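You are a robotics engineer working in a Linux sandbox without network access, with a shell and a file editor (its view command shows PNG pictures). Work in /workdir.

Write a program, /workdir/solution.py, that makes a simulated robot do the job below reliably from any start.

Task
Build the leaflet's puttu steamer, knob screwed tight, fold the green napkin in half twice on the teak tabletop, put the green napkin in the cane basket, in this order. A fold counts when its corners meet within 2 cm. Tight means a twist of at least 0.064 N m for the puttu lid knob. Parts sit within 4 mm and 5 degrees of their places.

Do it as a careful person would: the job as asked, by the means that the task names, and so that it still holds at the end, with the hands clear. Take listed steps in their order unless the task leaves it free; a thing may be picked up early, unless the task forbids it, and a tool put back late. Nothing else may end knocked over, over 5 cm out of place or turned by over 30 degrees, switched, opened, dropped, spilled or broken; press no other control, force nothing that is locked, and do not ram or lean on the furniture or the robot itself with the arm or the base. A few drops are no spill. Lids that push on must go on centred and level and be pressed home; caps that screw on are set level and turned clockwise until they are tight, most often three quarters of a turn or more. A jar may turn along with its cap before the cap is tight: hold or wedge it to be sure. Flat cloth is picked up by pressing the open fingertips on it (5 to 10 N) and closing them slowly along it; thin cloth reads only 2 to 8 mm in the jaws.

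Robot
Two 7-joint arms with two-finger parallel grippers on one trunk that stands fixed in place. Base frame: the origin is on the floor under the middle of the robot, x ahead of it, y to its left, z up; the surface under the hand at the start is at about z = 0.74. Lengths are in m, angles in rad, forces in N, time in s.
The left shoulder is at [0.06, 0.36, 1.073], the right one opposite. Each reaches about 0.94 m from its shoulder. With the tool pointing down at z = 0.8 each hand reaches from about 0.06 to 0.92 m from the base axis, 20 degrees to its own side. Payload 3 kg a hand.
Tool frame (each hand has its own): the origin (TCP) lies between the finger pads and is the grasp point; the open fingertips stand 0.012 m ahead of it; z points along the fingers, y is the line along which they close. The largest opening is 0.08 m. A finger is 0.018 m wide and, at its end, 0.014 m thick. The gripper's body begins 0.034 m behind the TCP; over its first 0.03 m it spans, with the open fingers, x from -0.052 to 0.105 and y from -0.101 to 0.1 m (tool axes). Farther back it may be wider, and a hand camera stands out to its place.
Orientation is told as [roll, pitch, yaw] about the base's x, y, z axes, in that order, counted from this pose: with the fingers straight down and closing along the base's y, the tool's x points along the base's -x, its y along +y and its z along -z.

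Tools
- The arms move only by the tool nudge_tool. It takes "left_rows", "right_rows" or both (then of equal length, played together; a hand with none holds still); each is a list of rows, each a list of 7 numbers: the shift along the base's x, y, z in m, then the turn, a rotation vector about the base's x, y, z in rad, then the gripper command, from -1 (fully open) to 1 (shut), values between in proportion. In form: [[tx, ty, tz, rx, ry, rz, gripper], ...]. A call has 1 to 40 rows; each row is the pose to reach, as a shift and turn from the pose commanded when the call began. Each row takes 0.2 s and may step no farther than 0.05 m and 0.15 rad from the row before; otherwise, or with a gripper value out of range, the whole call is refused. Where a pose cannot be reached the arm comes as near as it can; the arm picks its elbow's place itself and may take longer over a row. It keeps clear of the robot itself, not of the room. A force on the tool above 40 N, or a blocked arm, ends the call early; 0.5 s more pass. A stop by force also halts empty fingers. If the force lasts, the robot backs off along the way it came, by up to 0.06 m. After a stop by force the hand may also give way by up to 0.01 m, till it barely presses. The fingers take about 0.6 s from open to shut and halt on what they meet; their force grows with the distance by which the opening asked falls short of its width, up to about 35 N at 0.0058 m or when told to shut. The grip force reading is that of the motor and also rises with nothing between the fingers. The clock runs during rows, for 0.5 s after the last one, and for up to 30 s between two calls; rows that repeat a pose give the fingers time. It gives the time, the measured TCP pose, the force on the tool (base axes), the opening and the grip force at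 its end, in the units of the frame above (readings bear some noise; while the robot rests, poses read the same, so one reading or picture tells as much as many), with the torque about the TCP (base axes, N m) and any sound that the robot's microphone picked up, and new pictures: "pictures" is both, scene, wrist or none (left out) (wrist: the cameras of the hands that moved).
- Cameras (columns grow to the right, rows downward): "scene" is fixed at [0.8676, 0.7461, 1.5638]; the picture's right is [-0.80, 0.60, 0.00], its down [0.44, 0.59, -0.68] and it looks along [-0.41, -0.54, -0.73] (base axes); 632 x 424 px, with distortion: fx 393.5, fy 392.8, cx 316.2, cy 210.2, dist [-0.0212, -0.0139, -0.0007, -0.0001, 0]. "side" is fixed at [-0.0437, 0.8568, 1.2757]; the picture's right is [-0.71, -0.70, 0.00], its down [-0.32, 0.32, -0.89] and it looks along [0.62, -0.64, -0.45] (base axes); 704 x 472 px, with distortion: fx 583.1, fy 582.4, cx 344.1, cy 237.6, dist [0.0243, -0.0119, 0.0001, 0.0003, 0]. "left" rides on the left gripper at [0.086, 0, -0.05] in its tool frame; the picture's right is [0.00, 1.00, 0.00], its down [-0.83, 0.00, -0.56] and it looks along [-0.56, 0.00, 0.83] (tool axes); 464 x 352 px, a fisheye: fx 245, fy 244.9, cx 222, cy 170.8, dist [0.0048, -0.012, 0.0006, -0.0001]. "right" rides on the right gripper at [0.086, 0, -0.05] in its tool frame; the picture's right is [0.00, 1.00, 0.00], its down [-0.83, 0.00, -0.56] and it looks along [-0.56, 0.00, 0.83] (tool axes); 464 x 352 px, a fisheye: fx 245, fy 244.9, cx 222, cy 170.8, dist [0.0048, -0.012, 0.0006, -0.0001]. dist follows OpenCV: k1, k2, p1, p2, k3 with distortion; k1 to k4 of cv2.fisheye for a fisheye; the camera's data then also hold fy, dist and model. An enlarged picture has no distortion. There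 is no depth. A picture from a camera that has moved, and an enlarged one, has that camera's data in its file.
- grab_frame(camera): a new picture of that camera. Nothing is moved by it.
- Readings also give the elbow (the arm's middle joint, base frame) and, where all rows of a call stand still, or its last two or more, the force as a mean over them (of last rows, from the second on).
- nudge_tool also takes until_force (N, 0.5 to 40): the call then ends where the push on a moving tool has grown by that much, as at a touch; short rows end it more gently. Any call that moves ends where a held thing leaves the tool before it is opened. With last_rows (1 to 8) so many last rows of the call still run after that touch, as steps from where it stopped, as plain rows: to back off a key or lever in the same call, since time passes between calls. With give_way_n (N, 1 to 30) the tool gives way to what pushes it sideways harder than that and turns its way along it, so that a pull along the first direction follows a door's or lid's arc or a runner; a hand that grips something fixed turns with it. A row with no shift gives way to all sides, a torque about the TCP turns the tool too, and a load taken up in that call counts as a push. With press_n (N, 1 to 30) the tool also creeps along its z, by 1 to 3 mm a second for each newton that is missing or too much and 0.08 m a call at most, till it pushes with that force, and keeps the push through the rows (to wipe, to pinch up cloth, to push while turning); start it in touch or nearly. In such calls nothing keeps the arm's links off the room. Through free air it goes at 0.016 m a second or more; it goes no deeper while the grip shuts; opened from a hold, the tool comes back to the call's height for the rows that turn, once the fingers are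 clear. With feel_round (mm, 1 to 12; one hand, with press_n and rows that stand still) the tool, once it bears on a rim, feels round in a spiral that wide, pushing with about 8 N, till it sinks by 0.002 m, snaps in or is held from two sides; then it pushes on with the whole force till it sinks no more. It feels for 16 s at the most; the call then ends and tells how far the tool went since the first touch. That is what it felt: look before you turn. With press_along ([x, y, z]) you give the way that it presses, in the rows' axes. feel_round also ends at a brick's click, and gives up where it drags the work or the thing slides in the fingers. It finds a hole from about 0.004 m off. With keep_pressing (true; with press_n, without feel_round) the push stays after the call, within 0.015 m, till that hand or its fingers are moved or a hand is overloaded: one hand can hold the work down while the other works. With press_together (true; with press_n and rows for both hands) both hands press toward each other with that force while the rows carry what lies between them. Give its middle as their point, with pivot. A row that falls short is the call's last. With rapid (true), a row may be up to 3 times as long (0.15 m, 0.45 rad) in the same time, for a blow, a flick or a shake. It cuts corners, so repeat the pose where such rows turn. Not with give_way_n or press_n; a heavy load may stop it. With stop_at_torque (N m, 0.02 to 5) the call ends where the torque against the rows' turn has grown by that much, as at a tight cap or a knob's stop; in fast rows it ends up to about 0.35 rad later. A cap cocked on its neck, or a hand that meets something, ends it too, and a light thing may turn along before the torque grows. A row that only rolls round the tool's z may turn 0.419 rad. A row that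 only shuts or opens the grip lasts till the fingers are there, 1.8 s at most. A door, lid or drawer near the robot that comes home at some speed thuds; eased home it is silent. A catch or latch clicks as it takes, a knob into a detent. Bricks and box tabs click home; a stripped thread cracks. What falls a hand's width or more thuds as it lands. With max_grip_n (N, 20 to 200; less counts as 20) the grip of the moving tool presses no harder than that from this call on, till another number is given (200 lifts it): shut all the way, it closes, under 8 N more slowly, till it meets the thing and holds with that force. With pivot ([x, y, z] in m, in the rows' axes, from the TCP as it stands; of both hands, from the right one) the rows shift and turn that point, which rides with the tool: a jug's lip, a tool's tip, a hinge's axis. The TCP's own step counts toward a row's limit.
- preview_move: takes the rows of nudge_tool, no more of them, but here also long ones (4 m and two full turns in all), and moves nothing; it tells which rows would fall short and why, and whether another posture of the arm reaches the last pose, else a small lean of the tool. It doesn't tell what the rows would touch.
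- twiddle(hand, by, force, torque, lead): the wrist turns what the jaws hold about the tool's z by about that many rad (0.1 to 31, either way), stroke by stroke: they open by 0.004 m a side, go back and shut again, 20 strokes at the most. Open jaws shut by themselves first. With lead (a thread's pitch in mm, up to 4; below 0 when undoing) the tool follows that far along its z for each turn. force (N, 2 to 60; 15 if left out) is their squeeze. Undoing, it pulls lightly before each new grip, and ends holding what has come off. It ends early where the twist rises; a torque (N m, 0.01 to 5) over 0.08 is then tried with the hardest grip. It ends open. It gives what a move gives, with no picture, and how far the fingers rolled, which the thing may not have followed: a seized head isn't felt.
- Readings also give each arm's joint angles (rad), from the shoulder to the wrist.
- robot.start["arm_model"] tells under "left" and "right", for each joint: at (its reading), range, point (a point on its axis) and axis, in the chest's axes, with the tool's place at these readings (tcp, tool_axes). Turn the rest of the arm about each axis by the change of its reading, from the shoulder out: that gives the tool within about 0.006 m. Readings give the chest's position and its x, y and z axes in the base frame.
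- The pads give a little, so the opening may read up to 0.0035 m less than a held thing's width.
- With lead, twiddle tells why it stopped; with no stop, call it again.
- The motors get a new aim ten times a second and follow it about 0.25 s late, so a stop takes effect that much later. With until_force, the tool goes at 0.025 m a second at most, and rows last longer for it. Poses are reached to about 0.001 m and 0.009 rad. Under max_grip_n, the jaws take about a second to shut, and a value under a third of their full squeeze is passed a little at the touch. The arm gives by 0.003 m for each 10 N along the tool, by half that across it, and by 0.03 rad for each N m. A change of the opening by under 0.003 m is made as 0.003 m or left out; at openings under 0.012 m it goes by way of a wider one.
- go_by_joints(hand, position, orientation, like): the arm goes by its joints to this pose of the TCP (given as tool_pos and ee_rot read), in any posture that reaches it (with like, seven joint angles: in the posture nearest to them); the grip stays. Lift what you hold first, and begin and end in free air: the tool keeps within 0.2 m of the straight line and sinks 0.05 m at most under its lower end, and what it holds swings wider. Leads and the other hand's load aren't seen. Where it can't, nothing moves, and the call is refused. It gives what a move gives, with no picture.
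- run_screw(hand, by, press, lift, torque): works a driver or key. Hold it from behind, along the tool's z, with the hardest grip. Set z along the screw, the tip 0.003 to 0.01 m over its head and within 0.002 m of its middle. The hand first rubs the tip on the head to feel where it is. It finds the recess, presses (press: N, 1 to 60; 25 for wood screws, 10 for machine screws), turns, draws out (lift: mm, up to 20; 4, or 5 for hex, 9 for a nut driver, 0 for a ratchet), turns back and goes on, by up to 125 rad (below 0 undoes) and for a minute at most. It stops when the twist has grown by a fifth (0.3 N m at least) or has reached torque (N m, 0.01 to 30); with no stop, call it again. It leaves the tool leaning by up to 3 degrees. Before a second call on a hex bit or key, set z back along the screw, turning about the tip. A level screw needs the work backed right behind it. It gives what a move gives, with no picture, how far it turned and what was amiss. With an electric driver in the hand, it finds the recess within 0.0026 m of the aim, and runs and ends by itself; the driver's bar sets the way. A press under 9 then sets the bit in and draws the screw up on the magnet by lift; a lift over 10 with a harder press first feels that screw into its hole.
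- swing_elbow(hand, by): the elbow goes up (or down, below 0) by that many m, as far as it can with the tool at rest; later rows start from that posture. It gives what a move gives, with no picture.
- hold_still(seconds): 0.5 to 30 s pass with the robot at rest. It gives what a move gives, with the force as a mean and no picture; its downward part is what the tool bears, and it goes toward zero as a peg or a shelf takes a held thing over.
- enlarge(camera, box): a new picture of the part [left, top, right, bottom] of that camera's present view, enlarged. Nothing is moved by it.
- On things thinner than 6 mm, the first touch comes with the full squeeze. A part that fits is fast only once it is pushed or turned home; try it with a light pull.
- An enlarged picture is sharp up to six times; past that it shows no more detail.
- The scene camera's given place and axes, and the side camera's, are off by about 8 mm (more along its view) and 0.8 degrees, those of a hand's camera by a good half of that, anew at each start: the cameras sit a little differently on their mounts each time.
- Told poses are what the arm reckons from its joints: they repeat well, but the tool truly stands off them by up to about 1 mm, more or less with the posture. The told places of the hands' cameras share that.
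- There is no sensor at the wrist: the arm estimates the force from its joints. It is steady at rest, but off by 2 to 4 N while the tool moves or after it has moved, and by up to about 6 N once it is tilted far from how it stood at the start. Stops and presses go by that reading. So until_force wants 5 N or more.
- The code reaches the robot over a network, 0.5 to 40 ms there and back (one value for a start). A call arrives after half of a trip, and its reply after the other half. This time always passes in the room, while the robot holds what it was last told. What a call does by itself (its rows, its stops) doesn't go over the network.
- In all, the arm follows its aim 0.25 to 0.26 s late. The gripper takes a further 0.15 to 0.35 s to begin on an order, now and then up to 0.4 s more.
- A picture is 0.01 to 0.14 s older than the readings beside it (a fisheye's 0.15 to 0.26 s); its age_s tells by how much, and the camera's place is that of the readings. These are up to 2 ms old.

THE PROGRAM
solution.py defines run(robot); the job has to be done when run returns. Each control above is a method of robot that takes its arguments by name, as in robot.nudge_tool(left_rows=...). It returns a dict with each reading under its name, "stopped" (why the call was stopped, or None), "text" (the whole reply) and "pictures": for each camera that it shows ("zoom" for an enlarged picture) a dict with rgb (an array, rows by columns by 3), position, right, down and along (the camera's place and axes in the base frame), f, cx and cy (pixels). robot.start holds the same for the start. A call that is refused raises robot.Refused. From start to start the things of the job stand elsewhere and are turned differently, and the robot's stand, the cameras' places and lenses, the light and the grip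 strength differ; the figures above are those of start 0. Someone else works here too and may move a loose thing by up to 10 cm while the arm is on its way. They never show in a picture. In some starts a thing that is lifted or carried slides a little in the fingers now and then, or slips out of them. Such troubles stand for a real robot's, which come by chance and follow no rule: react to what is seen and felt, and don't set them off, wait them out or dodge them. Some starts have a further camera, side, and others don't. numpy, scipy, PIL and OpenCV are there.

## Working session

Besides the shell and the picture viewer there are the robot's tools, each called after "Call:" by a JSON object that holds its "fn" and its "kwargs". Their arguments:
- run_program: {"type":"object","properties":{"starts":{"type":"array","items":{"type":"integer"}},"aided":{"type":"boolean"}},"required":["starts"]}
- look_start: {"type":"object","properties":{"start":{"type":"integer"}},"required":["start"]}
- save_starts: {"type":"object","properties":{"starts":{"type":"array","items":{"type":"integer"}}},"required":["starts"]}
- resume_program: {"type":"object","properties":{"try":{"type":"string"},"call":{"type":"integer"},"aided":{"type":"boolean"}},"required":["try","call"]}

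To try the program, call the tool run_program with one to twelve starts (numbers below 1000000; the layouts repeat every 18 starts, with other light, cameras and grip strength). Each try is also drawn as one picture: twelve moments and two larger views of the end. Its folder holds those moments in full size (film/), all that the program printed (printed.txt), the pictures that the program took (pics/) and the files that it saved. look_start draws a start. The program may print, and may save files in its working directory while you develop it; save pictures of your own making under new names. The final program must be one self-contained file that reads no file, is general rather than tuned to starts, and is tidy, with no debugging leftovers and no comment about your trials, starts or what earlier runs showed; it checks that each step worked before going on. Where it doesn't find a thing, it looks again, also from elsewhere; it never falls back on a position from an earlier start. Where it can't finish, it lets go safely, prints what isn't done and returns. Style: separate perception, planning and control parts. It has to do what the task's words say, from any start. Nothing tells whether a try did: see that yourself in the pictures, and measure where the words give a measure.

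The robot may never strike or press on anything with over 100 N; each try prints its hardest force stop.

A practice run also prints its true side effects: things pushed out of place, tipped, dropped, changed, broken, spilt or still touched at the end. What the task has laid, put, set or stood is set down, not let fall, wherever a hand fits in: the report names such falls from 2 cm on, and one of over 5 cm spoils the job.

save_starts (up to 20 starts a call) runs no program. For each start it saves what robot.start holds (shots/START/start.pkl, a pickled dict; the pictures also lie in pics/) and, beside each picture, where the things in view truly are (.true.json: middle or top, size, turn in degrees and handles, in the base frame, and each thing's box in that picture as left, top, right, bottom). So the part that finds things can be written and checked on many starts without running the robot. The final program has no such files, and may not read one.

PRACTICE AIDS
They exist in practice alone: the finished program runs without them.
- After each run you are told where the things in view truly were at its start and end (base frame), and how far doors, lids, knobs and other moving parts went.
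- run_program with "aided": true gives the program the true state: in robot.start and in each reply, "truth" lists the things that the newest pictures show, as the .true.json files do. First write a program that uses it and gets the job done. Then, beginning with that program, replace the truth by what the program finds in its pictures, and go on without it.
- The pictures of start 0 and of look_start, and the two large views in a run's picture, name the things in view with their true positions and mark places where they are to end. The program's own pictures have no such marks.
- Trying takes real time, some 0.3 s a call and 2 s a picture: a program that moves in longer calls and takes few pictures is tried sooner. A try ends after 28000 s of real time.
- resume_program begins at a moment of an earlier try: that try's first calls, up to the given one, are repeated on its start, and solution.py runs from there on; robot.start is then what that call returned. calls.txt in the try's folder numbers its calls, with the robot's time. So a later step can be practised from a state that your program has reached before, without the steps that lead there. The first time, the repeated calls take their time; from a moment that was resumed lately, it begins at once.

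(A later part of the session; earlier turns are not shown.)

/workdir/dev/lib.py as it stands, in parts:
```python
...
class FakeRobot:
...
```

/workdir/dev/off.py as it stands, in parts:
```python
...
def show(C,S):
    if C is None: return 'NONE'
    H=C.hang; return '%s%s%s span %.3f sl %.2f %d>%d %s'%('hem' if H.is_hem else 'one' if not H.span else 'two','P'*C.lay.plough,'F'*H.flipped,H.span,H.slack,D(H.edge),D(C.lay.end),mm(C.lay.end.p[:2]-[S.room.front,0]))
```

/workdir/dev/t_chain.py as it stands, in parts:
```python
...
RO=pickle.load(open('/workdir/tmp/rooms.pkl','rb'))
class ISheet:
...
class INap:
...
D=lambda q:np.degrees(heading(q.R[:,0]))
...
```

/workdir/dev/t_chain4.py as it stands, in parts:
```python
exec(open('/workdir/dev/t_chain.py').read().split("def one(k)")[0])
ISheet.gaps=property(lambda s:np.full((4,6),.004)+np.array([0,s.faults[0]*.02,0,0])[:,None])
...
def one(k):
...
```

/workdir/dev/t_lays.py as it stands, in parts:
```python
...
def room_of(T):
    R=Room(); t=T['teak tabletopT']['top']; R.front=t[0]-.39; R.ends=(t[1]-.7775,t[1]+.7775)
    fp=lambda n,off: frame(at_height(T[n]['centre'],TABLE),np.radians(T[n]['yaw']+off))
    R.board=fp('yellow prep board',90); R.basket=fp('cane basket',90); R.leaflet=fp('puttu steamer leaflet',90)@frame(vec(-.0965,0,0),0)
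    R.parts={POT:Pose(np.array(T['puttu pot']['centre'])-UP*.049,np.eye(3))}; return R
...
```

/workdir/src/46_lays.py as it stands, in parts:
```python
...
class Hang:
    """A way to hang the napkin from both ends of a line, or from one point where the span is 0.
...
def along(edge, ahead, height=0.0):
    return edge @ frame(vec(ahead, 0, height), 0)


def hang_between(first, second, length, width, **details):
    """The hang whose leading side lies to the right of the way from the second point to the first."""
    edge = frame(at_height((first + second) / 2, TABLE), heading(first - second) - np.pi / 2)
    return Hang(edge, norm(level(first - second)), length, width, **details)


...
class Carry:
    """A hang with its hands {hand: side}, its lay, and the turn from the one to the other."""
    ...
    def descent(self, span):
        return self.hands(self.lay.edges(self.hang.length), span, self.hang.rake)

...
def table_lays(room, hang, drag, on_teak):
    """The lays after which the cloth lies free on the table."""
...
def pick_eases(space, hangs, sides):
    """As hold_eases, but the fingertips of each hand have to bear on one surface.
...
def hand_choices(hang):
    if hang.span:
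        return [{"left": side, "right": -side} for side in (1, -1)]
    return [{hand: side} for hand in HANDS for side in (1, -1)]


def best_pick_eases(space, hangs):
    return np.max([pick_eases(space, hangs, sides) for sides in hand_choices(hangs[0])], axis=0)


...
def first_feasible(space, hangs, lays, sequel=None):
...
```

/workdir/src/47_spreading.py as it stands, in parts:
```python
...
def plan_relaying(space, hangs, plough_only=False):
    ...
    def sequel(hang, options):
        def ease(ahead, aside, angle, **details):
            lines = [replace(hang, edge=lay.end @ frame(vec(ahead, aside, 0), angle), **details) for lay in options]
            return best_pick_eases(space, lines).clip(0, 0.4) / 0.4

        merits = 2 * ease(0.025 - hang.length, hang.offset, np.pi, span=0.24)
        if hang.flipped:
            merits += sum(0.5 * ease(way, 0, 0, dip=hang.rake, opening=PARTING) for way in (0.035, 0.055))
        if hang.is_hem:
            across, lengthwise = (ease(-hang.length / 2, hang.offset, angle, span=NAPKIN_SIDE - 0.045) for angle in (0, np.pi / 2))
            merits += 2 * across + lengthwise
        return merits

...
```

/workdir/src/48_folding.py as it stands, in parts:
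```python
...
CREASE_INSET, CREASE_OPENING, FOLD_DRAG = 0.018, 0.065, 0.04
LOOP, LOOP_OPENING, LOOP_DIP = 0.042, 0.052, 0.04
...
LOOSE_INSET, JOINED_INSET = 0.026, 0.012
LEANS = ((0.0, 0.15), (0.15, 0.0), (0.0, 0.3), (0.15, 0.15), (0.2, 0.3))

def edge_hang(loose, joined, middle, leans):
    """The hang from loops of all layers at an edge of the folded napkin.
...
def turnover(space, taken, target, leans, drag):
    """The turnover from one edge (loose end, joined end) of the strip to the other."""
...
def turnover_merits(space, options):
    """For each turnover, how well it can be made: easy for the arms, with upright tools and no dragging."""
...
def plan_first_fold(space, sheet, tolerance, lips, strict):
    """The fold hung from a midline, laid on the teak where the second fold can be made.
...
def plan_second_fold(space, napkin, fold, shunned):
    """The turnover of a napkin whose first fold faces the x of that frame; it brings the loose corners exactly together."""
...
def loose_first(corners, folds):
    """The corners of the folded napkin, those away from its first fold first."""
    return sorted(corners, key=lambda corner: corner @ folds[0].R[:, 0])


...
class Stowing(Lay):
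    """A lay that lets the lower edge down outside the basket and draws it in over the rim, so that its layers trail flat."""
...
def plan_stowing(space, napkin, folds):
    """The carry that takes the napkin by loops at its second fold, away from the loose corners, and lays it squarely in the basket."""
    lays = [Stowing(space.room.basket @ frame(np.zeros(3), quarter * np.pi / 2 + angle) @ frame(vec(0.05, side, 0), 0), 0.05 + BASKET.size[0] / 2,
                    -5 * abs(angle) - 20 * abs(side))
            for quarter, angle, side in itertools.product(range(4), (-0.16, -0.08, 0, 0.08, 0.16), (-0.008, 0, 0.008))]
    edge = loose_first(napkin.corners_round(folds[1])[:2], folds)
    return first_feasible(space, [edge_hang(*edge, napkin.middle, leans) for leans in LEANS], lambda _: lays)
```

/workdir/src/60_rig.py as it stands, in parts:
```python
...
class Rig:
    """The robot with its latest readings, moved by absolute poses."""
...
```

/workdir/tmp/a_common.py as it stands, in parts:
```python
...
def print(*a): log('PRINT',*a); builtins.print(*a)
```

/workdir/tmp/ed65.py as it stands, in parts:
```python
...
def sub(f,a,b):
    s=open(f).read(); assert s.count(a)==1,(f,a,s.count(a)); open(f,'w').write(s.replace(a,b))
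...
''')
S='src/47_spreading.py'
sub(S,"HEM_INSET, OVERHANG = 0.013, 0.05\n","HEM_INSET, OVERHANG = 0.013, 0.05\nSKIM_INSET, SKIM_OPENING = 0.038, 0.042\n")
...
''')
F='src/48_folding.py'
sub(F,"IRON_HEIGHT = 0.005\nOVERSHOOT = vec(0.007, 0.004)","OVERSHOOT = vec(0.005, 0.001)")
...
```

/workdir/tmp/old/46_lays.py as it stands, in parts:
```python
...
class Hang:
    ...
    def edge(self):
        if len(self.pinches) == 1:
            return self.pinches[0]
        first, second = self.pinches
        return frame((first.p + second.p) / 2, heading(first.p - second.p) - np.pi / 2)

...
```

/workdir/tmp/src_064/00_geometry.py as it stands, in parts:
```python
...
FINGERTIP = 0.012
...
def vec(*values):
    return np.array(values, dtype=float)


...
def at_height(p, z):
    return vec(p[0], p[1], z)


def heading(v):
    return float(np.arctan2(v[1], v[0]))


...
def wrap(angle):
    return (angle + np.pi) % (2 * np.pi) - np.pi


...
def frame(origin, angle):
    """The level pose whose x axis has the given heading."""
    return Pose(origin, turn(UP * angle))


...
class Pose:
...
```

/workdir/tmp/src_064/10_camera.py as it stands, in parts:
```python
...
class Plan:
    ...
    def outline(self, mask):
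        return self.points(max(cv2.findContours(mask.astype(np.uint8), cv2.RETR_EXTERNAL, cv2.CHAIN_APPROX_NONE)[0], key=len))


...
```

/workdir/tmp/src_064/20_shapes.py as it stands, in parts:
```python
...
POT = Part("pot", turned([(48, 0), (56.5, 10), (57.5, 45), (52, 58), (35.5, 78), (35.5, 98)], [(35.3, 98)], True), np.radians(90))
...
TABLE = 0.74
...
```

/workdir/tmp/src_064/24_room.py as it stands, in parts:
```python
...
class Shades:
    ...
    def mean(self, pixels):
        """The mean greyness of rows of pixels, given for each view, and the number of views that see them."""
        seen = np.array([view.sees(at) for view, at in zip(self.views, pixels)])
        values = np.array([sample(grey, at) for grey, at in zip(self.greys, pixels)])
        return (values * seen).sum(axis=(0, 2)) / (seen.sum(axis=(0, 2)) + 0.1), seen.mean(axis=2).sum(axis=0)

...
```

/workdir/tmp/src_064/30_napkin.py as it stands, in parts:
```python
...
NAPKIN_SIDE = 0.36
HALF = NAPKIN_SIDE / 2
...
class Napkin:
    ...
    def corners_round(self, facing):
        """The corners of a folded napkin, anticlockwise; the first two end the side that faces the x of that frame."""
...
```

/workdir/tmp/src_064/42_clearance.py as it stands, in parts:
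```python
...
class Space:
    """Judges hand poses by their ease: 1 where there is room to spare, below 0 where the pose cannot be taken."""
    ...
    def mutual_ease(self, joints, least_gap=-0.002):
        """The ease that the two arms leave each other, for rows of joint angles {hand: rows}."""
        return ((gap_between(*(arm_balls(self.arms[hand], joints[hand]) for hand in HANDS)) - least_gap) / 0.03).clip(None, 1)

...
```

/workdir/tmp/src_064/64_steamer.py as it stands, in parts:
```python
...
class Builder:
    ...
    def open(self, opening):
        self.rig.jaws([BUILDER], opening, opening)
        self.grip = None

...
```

```bash
cd /workdir; cat > tmp/st1.py <<'EOF'
exec(open('/workdir/dev/t_chain4.py').read().split("def one(k)")[0].replace("exec(open('/workdir/dev/t_chain.py').read().split(\"","") if 0 else open('/workdir/dev/t_chain.py').read().split("def one(k)")[0])
import sys
def space_of(k):
    R=room_of(RO[k]); arms=Rig(FakeRobot(0)).arms
    R.parts={POT:Pose(at_height(R.board.p+vec(.0,.25,0),TABLE),np.eye(3))}; return Space(arms,R)
for k in sorted(RO):
    S=space_of(k); R=S.room; print(k,'X0',R.front,'basket',np.round(R.basket.p[:2],3),'%.0f'%D(R.basket),'ends',R.ends)
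for k in (6,17,0,4):
    S=space_of(k); R=S.room
    for q in range(4):
        for left in (1,-1):
            for leans in LEANS:
                end=R.basket@frame(np.zeros(3),q*np.pi/2)@frame(vec(.05,0,0),0)
                if left*end.R[1,1]<-.5: continue
                h=Hang(end,.142,HALF-.025,HALF,opening=LOOP_OPENING,dip=LOOP_DIP,splays=leans[::left],pinned=True)
                C=Carry(S,h,{'left':left,'right':-left},Stowing(end,.175)); d=C.descent(.142)
                e={hd:S.ease(hd,p,0.) for hd,p in d.items()}; m=S.mutual_ease({hd:v[1] for hd,v in e.items()})
                f=lambda a:' '.join('%4.1f'%x for x in a[[0,2,4,5,7]].clip(-9))
                if min(e['left'][0].min(),e['right'][0].min(),m.min())>-1.0: print(k,'%4.0f'%D(end),left,leans,'L',f(e['left'][0]),'R',f(e['right'][0]),'M',f(m))
EOF
python tmp/st1.py
```

```text
0 X0 0.29500000000000004 basket [ 0.485 -0.309] -7 ends (-0.7745, 0.7805)
1 X0 0.345 basket [ 0.511 -0.165] 13 ends (-0.5745, 0.9804999999999999)
2 X0 0.345 basket [ 0.551 -0.253] -11 ends (-0.7244999999999999, 0.8305)
3 X0 0.29500000000000004 basket [ 0.53  -0.283] 6 ends (-0.7244999999999999, 0.8305)
4 X0 0.245 basket [ 0.417 -0.27 ] 13 ends (-0.6745, 0.8805)
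5 X0 0.395 basket [ 0.651 -0.132] -17 ends (-0.6244999999999999, 0.9305)
6 X0 0.29500000000000004 basket [ 0.482 -0.298] 4 ends (-0.7745, 0.7805)
7 X0 0.345 basket [ 0.522 -0.086] 10 ends (-0.5745, 0.9804999999999999)
8 X0 0.345 basket [ 0.519 -0.169] 4 ends (-0.6244999999999999, 0.9305)
9 X0 0.345 basket [ 0.532 -0.24 ] 2 ends (-0.6745, 0.8805)
10 X0 0.29500000000000004 basket [ 0.444 -0.135] -8 ends (-0.5745, 0.9804999999999999)
11 X0 0.345 basket [ 0.553 -0.131] 1 ends (-0.6244999999999999, 0.9305)
12 X0 0.245 basket [ 0.431 -0.327] 0 ends (-0.7244999999999999, 0.8305)
13 X0 0.29500000000000004 basket [ 0.469 -0.217] -13 ends (-0.6745, 0.8805)
14 X0 0.345 basket [ 0.591 -0.153] 1 ends (-0.5745, 0.9804999999999999)
15 X0 0.245 basket [ 0.441 -0.157] 32 ends (-0.6244999999999999, 0.9305)
16 X0 0.29500000000000004 basket [ 0.502 -0.266] 3 ends (-0.6745, 0.8805)
17 X0 0.245 basket [ 0.415 -0.217] 1 ends (-0.6244999999999999, 0.9305)
6    4 1 (0.0, 0.15) L  1.0  1.0  1.0  1.0  1.0 R  1.0  1.0  1.0  1.0  1.0 M -0.5 -0.5 -0.3 -0.4 -0.7
6    4 1 (0.15, 0.0) L  1.0  1.0  1.0  1.0  1.0 R  1.0  1.0  1.0  1.0  1.0 M -0.1  0.2  0.7  0.7  0.5
6    4 1 (0.0, 0.3) L  1.0  1.0  1.0  1.0  1.0 R  1.0  1.0  1.0  1.0  0.4 M  0.4 -0.0  0.2  0.1 -0.3
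6    4 1 (0.15, 0.15) L  1.0  1.0  1.0  1.0  1.0 R  1.0  1.0  1.0  1.0  1.0 M  0.7  0.5  0.6  0.5  0.3
6    4 1 (0.2, 0.3) L  1.0  1.0  1.0  1.0  0.8 R  1.0  1.0  1.0  1.0  0.4 M  1.0  1.0  1.0  1.0  1.0
6   94 1 (0.2, 0.3) L  1.0  1.0  1.0  1.0  0.8 R  1.0  1.0  1.0  1.0  0.4 M  1.0  1.0  0.6  0.0 -0.2
6   94 -1 (0.0, 0.15) L -0.3  0.3  1.0  1.0  1.0 R  0.9  0.5  0.7  1.0  1.0 M  0.5  0.1 -0.1 -0.0  0.0
6   94 -1 (0.15, 0.0) L -0.4 -0.2  0.7  0.9  0.8 R  1.0  1.0  1.0  1.0  1.0 M  0.4  0.3 -0.1 -0.1 -0.1
6   94 -1 (0.0, 0.3) L -0.3  0.3  1.0  1.0  1.0 R  0.3 -0.1  0.3 -0.2  0.4 M  0.9  0.5  0.3  0.7  0.8
6   94 -1 (0.15, 0.15) L -0.4 -0.2  0.7  0.9  0.8 R  0.9  0.5  0.7  1.0  1.0 M  1.0  0.6  0.6  0.7  0.8
6   94 -1 (0.2, 0.3) L -0.4 -0.2  0.3  0.5  0.4 R  0.3 -0.1  0.3 -0.2  0.4 M  1.0  1.0  1.0  1.0  1.0
6 -176 -1 (0.15, 0.0) L  1.0  1.0  1.0  1.0  1.0 R  1.0  1.0  1.0  1.0  1.0 M  1.0  1.0  0.7  0.4 -0.0
6 -176 -1 (0.0, 0.3) L  1.0  1.0  1.0  1.0  1.0 R  1.0  1.0  1.0  1.0  0.4 M  1.0  1.0  0.3 -0.4 -0.4
6 -176 -1 (0.15, 0.15) L  1.0  1.0  1.0  1.0  1.0 R  1.0  1.0  1.0  1.0  1.0 M  1.0  1.0  0.6 -0.2 -0.5
6 -176 -1 (0.2, 0.3) L  1.0  1.0  1.0  1.0  0.8 R  1.0  1.0  1.0  1.0  0.4 M  1.0  1.0  1.0  1.0  1.0
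6  -86 1 (0.15, 0.0) L  1.0  1.0  0.9 -0.5 -0.7 R  1.0  1.0  1.0  1.0  1.0 M -0.2 -0.2  0.0  0.5 -0.6
6  -86 1 (0.0, 0.3) L  1.0  1.0  1.0 -0.4 -0.6 R  0.9  0.3  0.1  0.4  0.4 M  0.7  0.2  0.4  0.8  1.0
6  -86 1 (0.15, 0.15) L  1.0  1.0  0.9 -0.5 -0.7 R  1.0  0.7  0.6  1.0  1.0 M  0.7  0.5  0.7 -0.6  1.0
6  -86 1 (0.2, 0.3) L  1.0  1.0  0.6 -0.5 -0.7 R  0.9  0.3  0.1  0.4  0.4 M  1.0  1.0  1.0  1.0  1.0
6  -86 -1 (0.2, 0.3) L  1.0  1.0  1.0  1.0  0.7 R  1.0  1.0  1.0  1.0  0.4 M -1.0 -0.5  0.5 -0.0 -0.2
17    1 1 (0.0, 0.15) L  1.0  1.0  1.0  1.0  1.0 R  1.0  1.0  1.0  1.0  1.0 M -0.7 -0.6 -0.0 -0.3 -0.6
17    1 1 (0.15, 0.0) L  1.0  1.0  1.0  1.0  1.0 R  1.0  1.0  1.0  1.0  1.0 M -0.4  0.1  1.0  1.0  1.0
17    1 1 (0.0, 0.3) L  1.0  1.0  1.0  1.0  1.0 R  1.0  1.0  1.0  1.0  0.4 M  0.1  0.0 -0.1 -0.3 -0.4
17    1 1 (0.15, 0.15) L  1.0  1.0  1.0  1.0  1.0 R  1.0  1.0  1.0  1.0  1.0 M  0.4  0.6  0.8  0.6  0.3
17    1 1 (0.2, 0.3) L  1.0  1.0  1.0  1.0  0.8 R  1.0  1.0  1.0  1.0  0.4 M  1.0  1.0  1.0  1.0  1.0
17   91 1 (0.2, 0.3) L  1.0  1.0  1.0  1.0  0.8 R  1.0  1.0  1.0  1.0  0.4 M  0.6 -0.1 -0.3 -0.5 -0.7
17   91 -1 (0.0, 0.3) L  1.0  1.0  1.0  1.0  1.0 R  0.1 -0.1  0.3  0.8 -0.8 M -0.1 -0.6 -0.6  0.3 -0.5
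17   91 -1 (0.15, 0.15) L  1.0  1.0  1.0  1.0  1.0 R  0.8  0.5  0.6  1.0  0.8 M -0.1 -0.6 -0.9  0.2  0.4
17   91 -1 (0.2, 0.3) L  1.0  1.0  1.0  1.0  0.8 R  0.1 -0.1  0.3  0.8 -0.8 M  0.1 -0.2  0.3  0.8 -0.2
17 -179 -1 (0.15, 0.0) L  1.0  1.0  1.0  1.0  1.0 R  1.0  1.0  1.0  0.8  0.5 M  1.0  1.0  1.0  1.0  1.0
17 -179 -1 (0.0, 0.3) L  1.0  1.0  1.0  1.0  1.0 R  1.0  1.0  1.0  1.0  0.4 M  0.9  0.4 -0.3 -0.6 -0.1
17 -179 -1 (0.15, 0.15) L  1.0  1.0  1.0  1.0  1.0 R  1.0  1.0  1.0  1.0  1.0 M  1.0  1.0  0.5 -0.0 -0.3
17 -179 -1 (0.2, 0.3) L  1.0  1.0  1.0  1.0  0.8 R  1.0  1.0  1.0  1.0  0.4 M  1.0  1.0  1.0  0.9  1.0
17  -89 1 (0.0, 0.15) L  1.0  1.0  1.0  1.0  1.0 R  1.0  0.6  0.4 -0.1 -0.1 M -0.3 -0.1 -1.0 -0.2  0.2
17  -89 1 (0.0, 0.3) L  1.0  1.0  1.0  1.0  1.0 R  1.0  0.4  0.3 -0.3 -0.2 M  0.6  0.7 -0.2 -0.1  0.8
17  -89 1 (0.15, 0.15) L  1.0  1.0  1.0  1.0  1.0 R  1.0  0.6  0.4 -0.1 -0.1 M  0.6  0.7 -0.5  0.4  1.0
17  -89 1 (0.2, 0.3) L  1.0  1.0  1.0  1.0  0.8 R  1.0  0.4  0.3 -0.3 -0.2 M  1.0  1.0  0.8  0.9  1.0
17  -89 -1 (0.2, 0.3) L  1.0  1.0  1.0  1.0  0.8 R  1.0  1.0  1.0  1.0  0.4 M -0.6 -0.4 -0.3 -0.3 -0.3
0   -7 1 (0.0, 0.15) L  1.0  1.0  1.0  1.0  1.0 R  1.0  1.0  1.0  1.0  1.0 M -0.6 -0.2  0.2 -0.2 -0.4
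0   -7 1 (0.15, 0.0) L  1.0  1.0  1.0  1.0  1.0 R  1.0  1.0  1.0  1.0  1.0 M -0.0  0.6  1.0  1.0  0.8
0   -7 1 (0.0, 0.3) L  1.0  1.0  1.0  1.0  1.0 R  1.0  1.0  1.0  1.0  0.4 M  0.2  0.2  0.6  0.1 -0.3
0   -7 1 (0.15, 0.15) L  1.0  1.0  1.0  1.0  1.0 R  1.0  1.0  1.0  1.0  1.0 M  0.6  0.9  1.0  0.8  0.5
0   -7 1 (0.2, 0.3) L  1.0  1.0  1.0  1.0  0.8 R  1.0  1.0  1.0  1.0  0.4 M  1.0  1.0  1.0  1.0  1.0
0   83 1 (0.2, 0.3) L  1.0  1.0  1.0  1.0  0.8 R  1.0  1.0  1.0  1.0  0.4 M  1.0  1.0  0.8  0.3  0.2
0   83 -1 (0.0, 0.15) L -0.4 -0.2  0.2  0.3  0.1 R  0.7  0.5  0.8  1.0  1.0 M -0.4 -0.6 -0.7 -0.6 -0.5
0   83 -1 (0.15, 0.0) L -0.5 -0.3 -0.2 -0.3 -0.3 R  1.0  1.0  1.0  1.0  1.0 M -0.6 -0.2 -0.5 -0.6 -0.7
0   83 -1 (0.0, 0.3) L -0.4 -0.2  0.2  0.3  0.1 R  0.0 -0.1  1.0 -0.1 -0.4 M  0.2 -0.4 -0.2  0.2 -0.4
0   83 -1 (0.15, 0.15) L -0.5 -0.3 -0.2 -0.3 -0.3 R  0.7  0.5  0.8  1.0  1.0 M  0.0 -0.1  0.0  0.1  0.2
0   83 -1 (0.2, 0.3) L -0.5 -0.4 -0.3 -0.3 -0.3 R  0.0 -0.1  1.0 -0.1 -0.4 M  0.7  0.4  0.8  0.9  0.3
0  173 -1 (0.15, 0.0) L  1.0  1.0  1.0  1.0  1.0 R  1.0  1.0  1.0  1.0  1.0 M  1.0  1.0  1.0  1.0  1.0
0  173 -1 (0.0, 0.3) L  1.0  1.0  1.0  1.0  1.0 R  1.0  1.0  1.0  1.0  0.4 M  1.0  1.0  0.7 -0.2 -0.4
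0  173 -1 (0.15, 0.15) L  1.0  1.0  1.0  1.0  1.0 R  1.0  1.0  1.0  1.0  1.0 M  1.0  1.0  1.0  0.1 -0.5
0  173 -1 (0.2, 0.3) L  1.0  1.0  1.0  1.0  0.8 R  1.0  1.0  1.0  1.0  0.4 M  1.0  1.0  1.0  1.0  1.0
0  -97 1 (0.0, 0.3) L  1.0  1.0  0.5 -0.5 -0.7 R  1.0  0.9  0.3  0.3  0.3 M -0.4 -0.9 -0.1  0.1  0.6
0  -97 1 (0.15, 0.15) L  1.0  1.0 -0.2 -0.6 -0.8 R  1.0  1.0  0.6  0.7  0.8 M -0.4 -0.6  0.0  0.3  0.6
0  -97 1 (0.2, 0.3) L  1.0  1.0 -0.3 -0.6 -0.8 R  1.0  0.9  0.3  0.3  0.3 M  0.7  0.1  0.9  1.0  1.0
0  -97 -1 (0.2, 0.3) L  1.0  1.0  1.0  1.0  0.8 R  1.0  1.0  1.0  1.0  0.4 M -0.9 -0.6  0.8  0.6  0.5
4   13 1 (0.15, 0.0) L  1.0  1.0  1.0  1.0  1.0 R  1.0  1.0  1.0  1.0  1.0 M  0.4 -0.1  0.2  0.3  0.3
4   13 1 (0.0, 0.3) L  1.0  1.0  1.0  1.0  1.0 R  1.0  1.0  1.0  1.0  0.4 M  0.6  0.4 -0.4 -0.5 -0.5
4   13 1 (0.15, 0.15) L  1.0  1.0  1.0  1.0  1.0 R  1.0  1.0  1.0  1.0  1.0 M  1.0  0.7  0.1  0.0 -0.1
4   13 1 (0.2, 0.3) L  1.0  1.0  1.0  1.0  0.8 R  1.0  1.0  1.0  1.0  0.4 M  1.0  1.0  1.0  1.0  1.0
4  103 -1 (0.0, 0.15) L  1.0  1.0  1.0  1.0  1.0 R  0.7  0.4  0.1  0.7  0.1 M  0.7  0.5  0.1  0.3  0.6
4  103 -1 (0.15, 0.0) L  1.0  1.0  1.0  1.0  1.0 R  1.0  1.0  0.7  0.3  0.7 M  0.7  0.3 -0.1 -0.1  0.2
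4  103 -1 (0.0, 0.3) L  1.0  1.0  1.0  1.0  1.0 R  0.1 -0.2 -0.3 -0.4 -0.2 M  1.0  0.9 -0.0  0.2  1.0
4  103 -1 (0.15, 0.15) L  1.0  1.0  1.0  1.0  1.0 R  0.7  0.4  0.1  0.7  0.1 M  1.0  0.8  0.4  0.7  1.0
4  103 -1 (0.2, 0.3) L  1.0  1.0  1.0  1.0  0.8 R  0.1 -0.2 -0.3 -0.4 -0.2 M  1.0  1.0  0.5  1.0  1.0
4 -167 -1 (0.15, 0.0) L  1.0  1.0  1.0  1.0  1.0 R  1.0  1.0  1.0  1.0  0.7 M  0.5  0.3  0.1 -0.1  0.3
4 -167 -1 (0.0, 0.3) L  1.0  1.0  1.0  1.0  1.0 R  1.0  1.0  1.0  1.0  0.4 M  0.5 -0.2 -0.5 -0.4 -0.0
4 -167 -1 (0.15, 0.15) L  1.0  1.0  1.0  1.0  1.0 R  1.0  1.0  1.0  1.0  1.0 M  0.8  0.4 -0.1 -0.3 -0.1
4 -167 -1 (0.2, 0.3) L  1.0  1.0  1.0  1.0  0.8 R  1.0  1.0  1.0  1.0  0.4 M  1.0  1.0  1.0  1.0  1.0
4  -77 1 (0.0, 0.3) L  1.0  1.0  1.0  1.0 -0.4 R  0.1 -0.2 -0.4 -0.4 -0.2 M  0.6 -0.0 -0.2  0.4  1.0
4  -77 1 (0.15, 0.15) L  1.0  1.0  1.0  1.0 -0.2 R  0.7  0.4  0.1  0.7  0.0 M  0.4 -0.3  0.4 -0.3  1.0
4  -77 1 (0.2, 0.3) L  1.0  1.0  1.0  1.0 -0.3 R  0.1 -0.2 -0.4 -0.4 -0.2 M  1.0  0.9  0.5  1.0  1.0
4  -77 -1 (0.2, 0.3) L  1.0  1.0  1.0  1.0  0.8 R  1.0  1.0  1.0  1.0  0.4 M -0.8 -0.9 -0.9 -0.6 -0.6
```

```bash
cd /workdir; cat > tmp/st2.py <<'EOF'
exec(open('/workdir/tmp/st1.py').read().split("for k in sorted")[0])
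def nap(end,l,w):
    N=INap(end,l,w); N.middle=N.outline.mean(0); return N
for k,(x,y,a) in ((6,(.25,-.06,-112)),(17,(.30,0,-120))):
    S=space_of(k); R=S.room; f1=frame(vec(R.front+x,y,TABLE),np.radians(a)); N=nap(f1,HALF-.002,NAPKIN_SIDE); F2=plan_second_fold(S,N,f1,[])
    folds=[f1,F2.fold]; N=nap(along(F2.fold,-.02),HALF,HALF-.002); edge=loose_first(N.corners_round(folds[1])[:2],folds)
    for leans in LEANS+((.15,.3),(.3,.15),(.3,.3)):
        h=edge_hang(*edge,N.middle,leans); sides={'left':1,'right':-1}
        end=R.basket@frame(vec(.05,0,0),0); C=Carry(S,h,sides,Stowing(end,.175),wrap(heading(end.R[:,0])-heading(h.edge.R[:,0]))); d=C.hoist
        e={hd:S.ease(hd,p,0.) for hd,p in d.items()}; m=S.mutual_ease({hd:v[1] for hd,v in e.items()}); f=lambda a:' '.join('%4.1f'%x for x in a.clip(-9))
        print(k,leans,'pick %.1f'%pick_eases(S,[h],sides)[0],'L',f(e['left'][0]),'R',f(e['right'][0]),'M',f(m),'jump',[np.abs(np.diff(v[1],axis=0)).max().round(1) for v in e.values()])
EOF
python tmp/st2.py
```

```text
6 (0.0, 0.15) pick -0.4 L  1.0  1.0  1.0  1.0  1.0  1.0 R  1.0  1.0  1.0  1.0  1.0  1.0 M  1.0  1.0  1.0  1.0  0.8 -0.5 jump [np.float64(0.4), np.float64(0.4)]
6 (0.15, 0.0) pick 0.8 L  1.0  1.0  1.0  1.0  1.0  1.0 R  1.0  1.0  1.0  1.0  1.0  1.0 M  1.0  1.0  1.0  1.0  1.0 -0.1 jump [np.float64(0.4), np.float64(0.5)]
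6 (0.0, 0.3) pick -1.4 L  1.0  1.0  1.0  1.0  1.0  1.0 R  1.0  1.0  1.0  1.0  1.0  1.0 M  0.6  1.0  1.0  1.0  1.0  0.4 jump [np.float64(0.4), np.float64(0.4)]
6 (0.15, 0.15) pick -0.4 L  1.0  1.0  1.0  1.0  1.0  1.0 R  1.0  1.0  1.0  1.0  1.0  1.0 M  1.0  1.0  1.0  1.0  1.0  0.6 jump [np.float64(0.4), np.float64(0.4)]
6 (0.2, 0.3) pick -1.4 L  1.0  1.0  1.0  1.0  1.0  1.0 R  1.0  1.0  1.0  1.0  1.0  1.0 M  0.9  1.0  1.0  1.0  1.0  1.0 jump [np.float64(0.4), np.float64(0.4)]
6 (0.15, 0.3) pick -1.4 L  1.0  1.0  1.0  1.0  1.0  1.0 R  1.0  1.0  1.0  1.0  1.0  1.0 M  0.8  1.0  1.0  1.0  1.0  1.0 jump [np.float64(0.4), np.float64(0.4)]
6 (0.3, 0.15) pick -0.4 L  1.0  1.0  1.0  1.0  1.0  1.0 R  1.0  1.0  1.0  1.0  1.0  1.0 M  1.0  1.0  1.0  1.0  1.0  1.0 jump [np.float64(0.5), np.float64(0.4)]
6 (0.3, 0.3) pick -1.4 L  1.0  1.0  1.0  1.0  1.0  1.0 R  1.0  1.0  1.0  1.0  1.0  1.0 M  1.0  1.0  1.0  1.0  1.0  1.0 jump [np.float64(0.5), np.float64(0.4)]
17 (0.0, 0.15) pick -0.3 L  1.0  1.0  1.0  1.0  1.0  1.0 R  1.0  1.0  1.0  1.0  1.0  1.0 M  1.0  1.0  1.0  1.0  1.0 -0.8 jump [np.float64(0.4), np.float64(0.6)]
17 (0.15, 0.0) pick 0.8 L  1.0  1.0  1.0  1.0  1.0  1.0 R  1.0  1.0  1.0  1.0  1.0  1.0 M  0.9  1.0  1.0  1.0  1.0 -0.4 jump [np.float64(0.5), np.float64(0.5)]
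17 (0.0, 0.3) pick -1.3 L  1.0  1.0  1.0  1.0  1.0  1.0 R  1.0  1.0  1.0  1.0  0.7  1.0 M  1.0  1.0  1.0  1.0  1.0  0.0 jump [np.float64(0.4), np.float64(0.6)]
17 (0.15, 0.15) pick -0.3 L  1.0  1.0  1.0  1.0  1.0  1.0 R  1.0  1.0  1.0  1.0  1.0  1.0 M  1.0  1.0  1.0  1.0  1.0  0.4 jump [np.float64(0.5), np.float64(0.6)]
17 (0.2, 0.3) pick -1.3 L  1.0  1.0  1.0  1.0  1.0  1.0 R  1.0  1.0  1.0  1.0  0.7  1.0 M  1.0  1.0  1.0  1.0  1.0  1.0 jump [np.float64(0.5), np.float64(0.6)]
17 (0.15, 0.3) pick -1.3 L  1.0  1.0  1.0  1.0  1.0  1.0 R  1.0  1.0  1.0  1.0  0.7  1.0 M  1.0  1.0  1.0  1.0  1.0  1.0 jump [np.float64(0.5), np.float64(0.6)]
17 (0.3, 0.15) pick -0.3 L  1.0  1.0  1.0  1.0  1.0  1.0 R  1.0  1.0  1.0  1.0  1.0  1.0 M  1.0  1.0  1.0  1.0  1.0  1.0 jump [np.float64(0.6), np.float64(0.6)]
17 (0.3, 0.3) pick -1.3 L  1.0  1.0  1.0  1.0  1.0  1.0 R  1.0  1.0  1.0  1.0  0.7  1.0 M  1.0  1.0  1.0  1.0  1.0  1.0 jump [np.float64(0.6), np.float64(0.6)]
```

```bash
cd /workdir; python - <<'EOF'
exec(open('tmp/ed65.py').read().split("L='src")[0])
sub('src/48_folding.py',"LEANS = ((0.0, 0.15), (0.15, 0.0), (0.0, 0.3), (0.15, 0.15), (0.2, 0.3))","LEANS = ((0.0, 0.15), (0.15, 0.0), (0.0, 0.3), (0.15, 0.15), (0.3, 0.0), (0.2, 0.3))")
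sub('src/48_folding.py',"""    return first_feasible(space, [edge_hang(*edge, napkin.middle, leans) for leans in LEANS], lambda _: lays)""","""    hangs = [edge_hang(*edge, napkin.middle, leans) for leans in LEANS]
    return first_feasible(space, [*hangs, replace(hangs[0], span=0.0, splays=None)], lambda _: lays)""")
sub('src/47_spreading.py',"ease(-hang.length / 2, hang.offset, angle, span=NAPKIN_SIDE - 0.045)","ease(0.035 - HALF, hang.offset, angle, span=NAPKIN_SIDE - 0.036, opening=0.065)")
EOF
python dev/t_chain4.py 6 17 7 11; cat > tmp/st3.py <<'EOF'
exec(open('/workdir/tmp/st1.py').read().split("for k in sorted")[0])
for k in (7,11):
    S=space_of(k); R=S.room; print('board',R.board.p,D(R.board),'basket',R.basket.p)
    for x in (.19,.215,.24,.265):
        row=''
        for y in np.arange(.15,.4,.01):
            h=hang_between(vec(R.front+x,y-.162,0),vec(R.front+x,y+.162,0),.16,.36,opening=.065,dip=0.); e=best_pick_eases(S,[h])[0]; row+='%5.1f'%e
        print(x,row)
EOF
python tmp/st3.py
```

```text
 6 0.295 hem 0>0(0.37,0.04)P m-0.1 e0.3 fl | f1 -180>-112(0.25,-0.06) m-0.0 e0.9 5s  ill | f2 -22>-22(0.14,0.06) m0.0 e1.0 (0.15, 0.0) dr0.00  il | st -22>4(0.24,-0.29) m0.0 e0.8 (0.3, 0.0)  il
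17 0.245 hem 0>0(0.39,0.13)P m1.0 e0.2 fl | f1 -180>-120(0.30,0.00) m-0.0 e0.5 6s  ill | f2 -30>-30(0.21,0.13) m0.0 e0.9 (0.0, 0.15) dr0.00  il | st -30>1(0.22,-0.22) m0.0 e0.8 (0.3, 0.0)  il
 7 0.345 hem 0>0(0.36,0.25)P m-0.4 e0.2 fl | f1 NONE 8s
11 0.345 hem 0>7(0.37,0.25)P m-0.2 e0.3 fl | f1 -172>90(0.22,0.27) m-0.0 e0.9 8s  ill | f2 180>180(0.36,0.20) m0.0 e0.0 (0.15, 0.0) dr0.00  il | st -180>172(0.16,-0.12) m-0.8 e1.0 (0.15, 0.0)  il
board [0.536 0.563 0.74 ] 2.0 basket [ 0.522 -0.086  0.74 ]
0.19   1.0  1.0  1.0  0.1 -1.0 -1.0 -1.0 -1.0  0.1  0.9  0.9 -1.0 -1.0 -1.0  0.9  0.9  0.9  0.9  1.0  1.0  1.0  1.0  1.0  1.0  1.0
0.215   1.0  0.9  0.7  0.5 -0.3 -1.0 -1.0 -1.0 -1.0  0.6  0.9 -1.0 -1.0 -1.0  0.9  0.9  0.9  0.9  1.0  1.0  1.0  1.0  1.0  1.0  1.0
0.24  -0.8 -1.0 -1.0 -1.0 -1.0 -1.0 -1.0 -0.7 -0.3  0.6  0.9 -1.0 -1.0 -1.0  0.9  0.9  0.9  0.9  0.9  1.0  1.0  1.0  1.0  1.0  0.7
0.265  -1.0 -1.0 -1.0 -1.0 -1.0 -1.0 -1.0 -1.0  0.4  0.9  0.9 -1.0 -1.0 -1.0  0.9  0.9  0.9  0.9  0.9  1.0  1.0  1.0  0.6 -0.1 -0.2
board [0.538 0.482 0.74 ] -2.0 basket [ 0.553 -0.131  0.74 ]
0.19  -1.0 -1.0  0.0 -1.0 -1.0 -1.0  0.9  0.9  0.9  0.9  0.9  0.9  1.0  1.0  1.0  1.0  1.0  1.0  1.0  1.0  1.0  1.0  1.0  1.0  1.0
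0.215  -1.0 -1.0 -0.0 -1.0 -1.0  0.9  0.9  0.9  0.9  0.9  0.9  0.9  1.0  1.0  1.0  1.0  1.0  1.0  1.0  1.0  1.0  1.0  1.0  1.0  1.0
0.24  -1.0 -1.0 -0.0 -1.0 -1.0  0.9  0.9  0.9  0.9  0.9  0.9  0.9  1.0  1.0  1.0  1.0  1.0  1.0  1.0  1.0  1.0  1.0  1.0  1.0  0.7
0.265  -1.0 -1.0 -0.1 -1.0 -1.0  0.9  0.9  0.9  0.9  0.9  0.9  0.9  1.0  1.0  1.0  1.0  1.0  1.0  1.0  1.0  1.0  1.0  0.6 -0.1 -0.2
```

```bash
cd /workdir; cat > tmp/st4.py <<'EOF'
exec(open('/workdir/tmp/st1.py').read().split("for k in sorted")[0])
for k in (7,):
    S=space_of(k); R=S.room
    h=hang_between(vec(R.front+.215,.25-.162,0),vec(R.front+.215,.25+.162,0),HALF+FINGERTIP-CREASE_OPENING/2,.36,opening=.065,dip=0.)
    lays=[l for l in table_lays(R,h,FOLD_DRAG,True) if abs(l.end.R[1,0])>.85]; print(len(lays),D(h.edge))
    edges = np.array([[(0.024 - HALF, way * HALF, 0), (0.02, way * HALF, 0)] for way in (1, -1)])
    best=np.full(len(lays),-np.inf)
    for drag,(a,b),leans in itertools.product((0,.04,.08,.12),(edges,edges[::-1]),LEANS[:3]):
        best=np.maximum(best,turnover_merits(S,[turnover(S,l.end@a,l.end@b,leans,drag) for l in lays]))
    for l,b in sorted(zip(lays,best),key=lambda e:-e[1])[:40:2]:
        row='%4.0f %.3f %.3f f2 %.1f '%(D(l.end),l.end.p[0]-R.front,l.end.p[1],b)
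        for left in (1,-1):
            C=Carry(S,h,{'left':left,'right':-left},l); d=C.descent(h.span); e={hd:S.ease(hd,p,0.03) for hd,p in d.items()}; m=S.mutual_ease({hd:v[1] for hd,v in e.items()})
            f=lambda a:' '.join('%4.1f'%x for x in a.clip(-9)); row+=' | L'+f(e['left'][0])+' R'+f(e['right'][0])+' M'+f(m)
        print(row)
    print([pick_eases(S,[h],s) for s in hand_choices(h)])
EOF
python tmp/st4.py
```

```text
1160 -180.0
  68 0.326 0.222 f2 1.8  | L 1.0  1.0  1.0  1.0 R 1.0  1.0 -0.9 -0.9 M 1.0  1.0  1.0  1.0 | L 1.0  1.0  1.0  0.9 R 1.0  1.0  0.7  0.5 M-1.3 -2.5 -1.9 -1.8
  68 0.326 0.242 f2 1.8  | L 1.0  1.0  1.0  1.0 R 1.0  1.0 -1.0 -1.0 M 1.0  1.0  1.0  1.0 | L 1.0  1.0  1.0  1.0 R 1.0  1.0 -0.2 -0.2 M-1.6 -2.6 -1.7 -1.6
  68 0.281 0.262 f2 1.8  | L 1.0  1.0  1.0  1.0 R 1.0  1.0 -0.8 -0.8 M 1.0  1.0  1.0  1.0 | L 1.0  1.0  1.0  1.0 R 1.0  1.0 -0.0 -0.4 M-1.2 -1.4 -0.5 -0.4
-112 0.279 0.115 f2 1.8  | L 1.0  1.0  1.0  1.0 R 0.5  1.0  1.0  1.0 M-1.6 -1.8 -1.5 -1.5 | L 1.0  1.0  1.0  1.0 R-0.9 -0.6 -0.3 -0.3 M 1.0  1.0  1.0  1.0
-105 0.229 0.131 f2 1.8  | L 1.0  1.0  1.0  1.0 R 1.0  1.0  1.0  1.0 M-0.1 -0.1  0.0  0.1 | L 1.0  1.0  1.0  1.0 R-0.8 -0.5 -0.2 -0.2 M 1.0  1.0  1.0  1.0
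-112 0.249 0.135 f2 1.8  | L 1.0  1.0  1.0  1.0 R 0.4  1.0  1.0  1.0 M-1.2 -1.3 -0.8 -0.6 | L 1.0  1.0  1.0  1.0 R-0.8 -0.5 -0.2 -0.2 M 1.0  1.0  1.0  1.0
-105 0.214 0.151 f2 1.8  | L 1.0  1.0  1.0  1.0 R 1.0  1.0  1.0  1.0 M-0.1  0.1  0.3  0.4 | L 1.0  1.0  1.0  1.0 R-0.8 -0.5 -0.2 -0.2 M 1.0  1.0  1.0  1.0
  68 0.281 0.242 f2 1.8  | L 1.0  1.0  1.0  1.0 R 1.0  1.0 -0.7 -0.8 M 1.0  1.0  1.0  1.0 | L 1.0  1.0  1.0  1.0 R 1.0  1.0  1.0  1.0 M-1.1 -1.5 -0.7 -0.6
  68 0.341 0.222 f2 1.7  | L 1.0  1.0  1.0  1.0 R 1.0  1.0 -1.0 -1.0 M 1.0  1.0  1.0  1.0 | L 1.0  1.0 -0.1 -0.4 R 1.0  1.0 -0.1 -0.4 M-1.3 -2.7 -2.4 -2.6
  82 0.215 0.268 f2 1.6  | L 1.0  1.0  1.0  1.0 R 1.0  1.0 -0.8 -0.8 M 1.0  1.0  1.0  1.0 | L 1.0  1.0  1.0  1.0 R 1.0  1.0  1.0  1.0 M 0.9  0.4  0.5  0.7
  60 0.320 0.238 f2 1.6  | L 1.0  1.0  1.0  1.0 R 1.0  1.0 -0.8 -0.8 M 1.0  1.0  1.0  1.0 | L 1.0  1.0  1.0  1.0 R 1.0  1.0 -0.3 -0.3 M-2.3 -2.2 -1.3 -1.2
  68 0.356 0.242 f2 1.5  | L 1.0  1.0  1.0  1.0 R 1.0  0.9 -1.1 -1.1 M 1.0  1.0  1.0  1.0 | L 1.0  1.0 -0.2 -0.2 R 1.0  1.0 -0.3 -0.3 M-1.6 -3.0 -2.5 -2.5
-105 0.289 0.131 f2 1.5  | L 0.3  1.0  1.0  1.0 R 1.0  1.0  1.0  1.0 M-0.7 -1.1 -1.4 -1.3 | L 1.0  1.0  1.0  1.0 R-1.0 -0.7 -0.5 -0.5 M 1.0  1.0  1.0  1.0
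  60 0.350 0.218 f2 1.5  | L 1.0  1.0  1.0  1.0 R 1.0  1.0 -0.9 -0.9 M 1.0  1.0  1.0  1.0 | L 1.0  1.0 -0.2 -0.2 R 1.0  1.0 -0.3 -0.3 M-2.5 -3.0 -3.0 -2.6
  68 0.341 0.242 f2 1.5  | L 1.0  1.0  1.0  1.0 R 1.0  1.0 -1.0 -1.1 M 1.0  1.0  1.0  1.0 | L 1.0  1.0  0.4  0.2 R 1.0  1.0 -0.2 -0.3 M-1.6 -2.8 -2.1 -2.1
  75 0.271 0.266 f2 1.5  | L 1.0  1.0  1.0  1.0 R 1.0  1.0 -0.9 -0.9 M 1.0  1.0  1.0  1.0 | L 1.0  1.0  1.0  1.0 R 1.0  1.0  1.0  1.0 M-0.4 -1.0 -0.5 -0.4
  60 0.320 0.258 f2 1.5  | L 1.0  1.0  1.0  1.0 R 1.0  1.0 -0.9 -0.9 M 1.0  1.0  1.0  1.0 | L 1.0  1.0  1.0  1.0 R 1.0  1.0 -0.4 -0.4 M-2.3 -2.0 -1.2 -1.2
  68 0.326 0.262 f2 1.5  | L 1.0  1.0  1.0  1.0 R 1.0  1.0 -1.0 -1.0 M 1.0  1.0  1.0  1.0 | L 1.0  1.0  1.0  1.0 R 1.0  1.0 -0.3 -0.3 M-1.8 -2.5 -1.5 -1.5
  60 0.365 0.258 f2 1.5  | L 1.0  1.0  1.0  1.0 R 1.0  1.0 -1.1 -1.1 M 1.0  1.0  1.0  1.0 | L 1.0  1.0 -0.2 -0.2 R 1.0  1.0 -0.6 -0.6 M-3.1 -2.7 -2.3 -2.4
  82 0.215 0.288 f2 1.5  | L 1.0  1.0  1.0  1.0 R 1.0  1.0 -0.8 -0.8 M 1.0  1.0  1.0  1.0 | L 1.0  1.0  1.0  1.0 R 1.0  1.0  1.0  1.0 M 0.7  0.4  0.5  0.7
[array([-7.]), array([0.875])]
```

```bash
cd /workdir; cat > tmp/st5.py <<'EOF'
exec(open('/workdir/tmp/st1.py').read().split("for k in sorted")[0])
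ISheet.gaps=property(lambda s:np.full((4,6),.004))
S=space_of(7); R=S.room
_pe=Space.path_ease
def pe(s,paths,o):
    r=_pe(s,paths,o); e={hd:s.ease(hd,p,o) for hd,p in paths.items()}; m=s.mutual_ease({hd:v[1] for hd,v in e.items()}); f=lambda a:' '.join('%4.1f'%x for x in a.clip(-9))
    print('%.1f'%r,np.round(paths['left'][-1].p[:2],2),'L',f(e['left'][0]),'R',f(e['right'][0]),'M',f(m)); return r
Space.path_ease=pe
_pk=pick_eases
def pick_eases(s,h,sd):
    r=_pk(s,h,sd)
    if len(h)==1 and not h[0].pinned: print('pick',r,h[0].edge.p,sd)
    return r
end=frame(vec(R.front+.36,.2485,TABLE),0)
sh=ISheet(end@frame(vec(-.145,0,0),0)); F=plan_first_fold(S,sh,.011,[end@vec(.03,w*.18,0) for w in (1,-1)],True); print(show('f',F,R))
EOF
python tmp/st5.py | head -20
```

```text
pick [-7.] [0.56   0.2485 0.74  ] {'left': 1, 'right': -1}
pick [0.875] [0.56   0.2485 0.74  ] {'left': -1, 'right': 1}
pick [-7.] [0.56   0.2485 0.74  ] {'left': 1, 'right': -1}
pick [0.875] [0.56   0.2485 0.74  ] {'left': -1, 'right': 1}
-0.1 [0.75 0.27] L  1.0  1.0  1.0  1.0  1.0  1.0  1.0  1.0  1.0  1.0  1.0  1.0  1.0 R  1.0  1.0  1.0  1.0  1.0  1.0  1.0  1.0  1.0  1.0  1.0  1.0  1.0 M  1.0  1.0  1.0  1.0  1.0  1.0  1.0  1.0  0.4  0.4 -0.1  0.1  0.2
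f NONE
```

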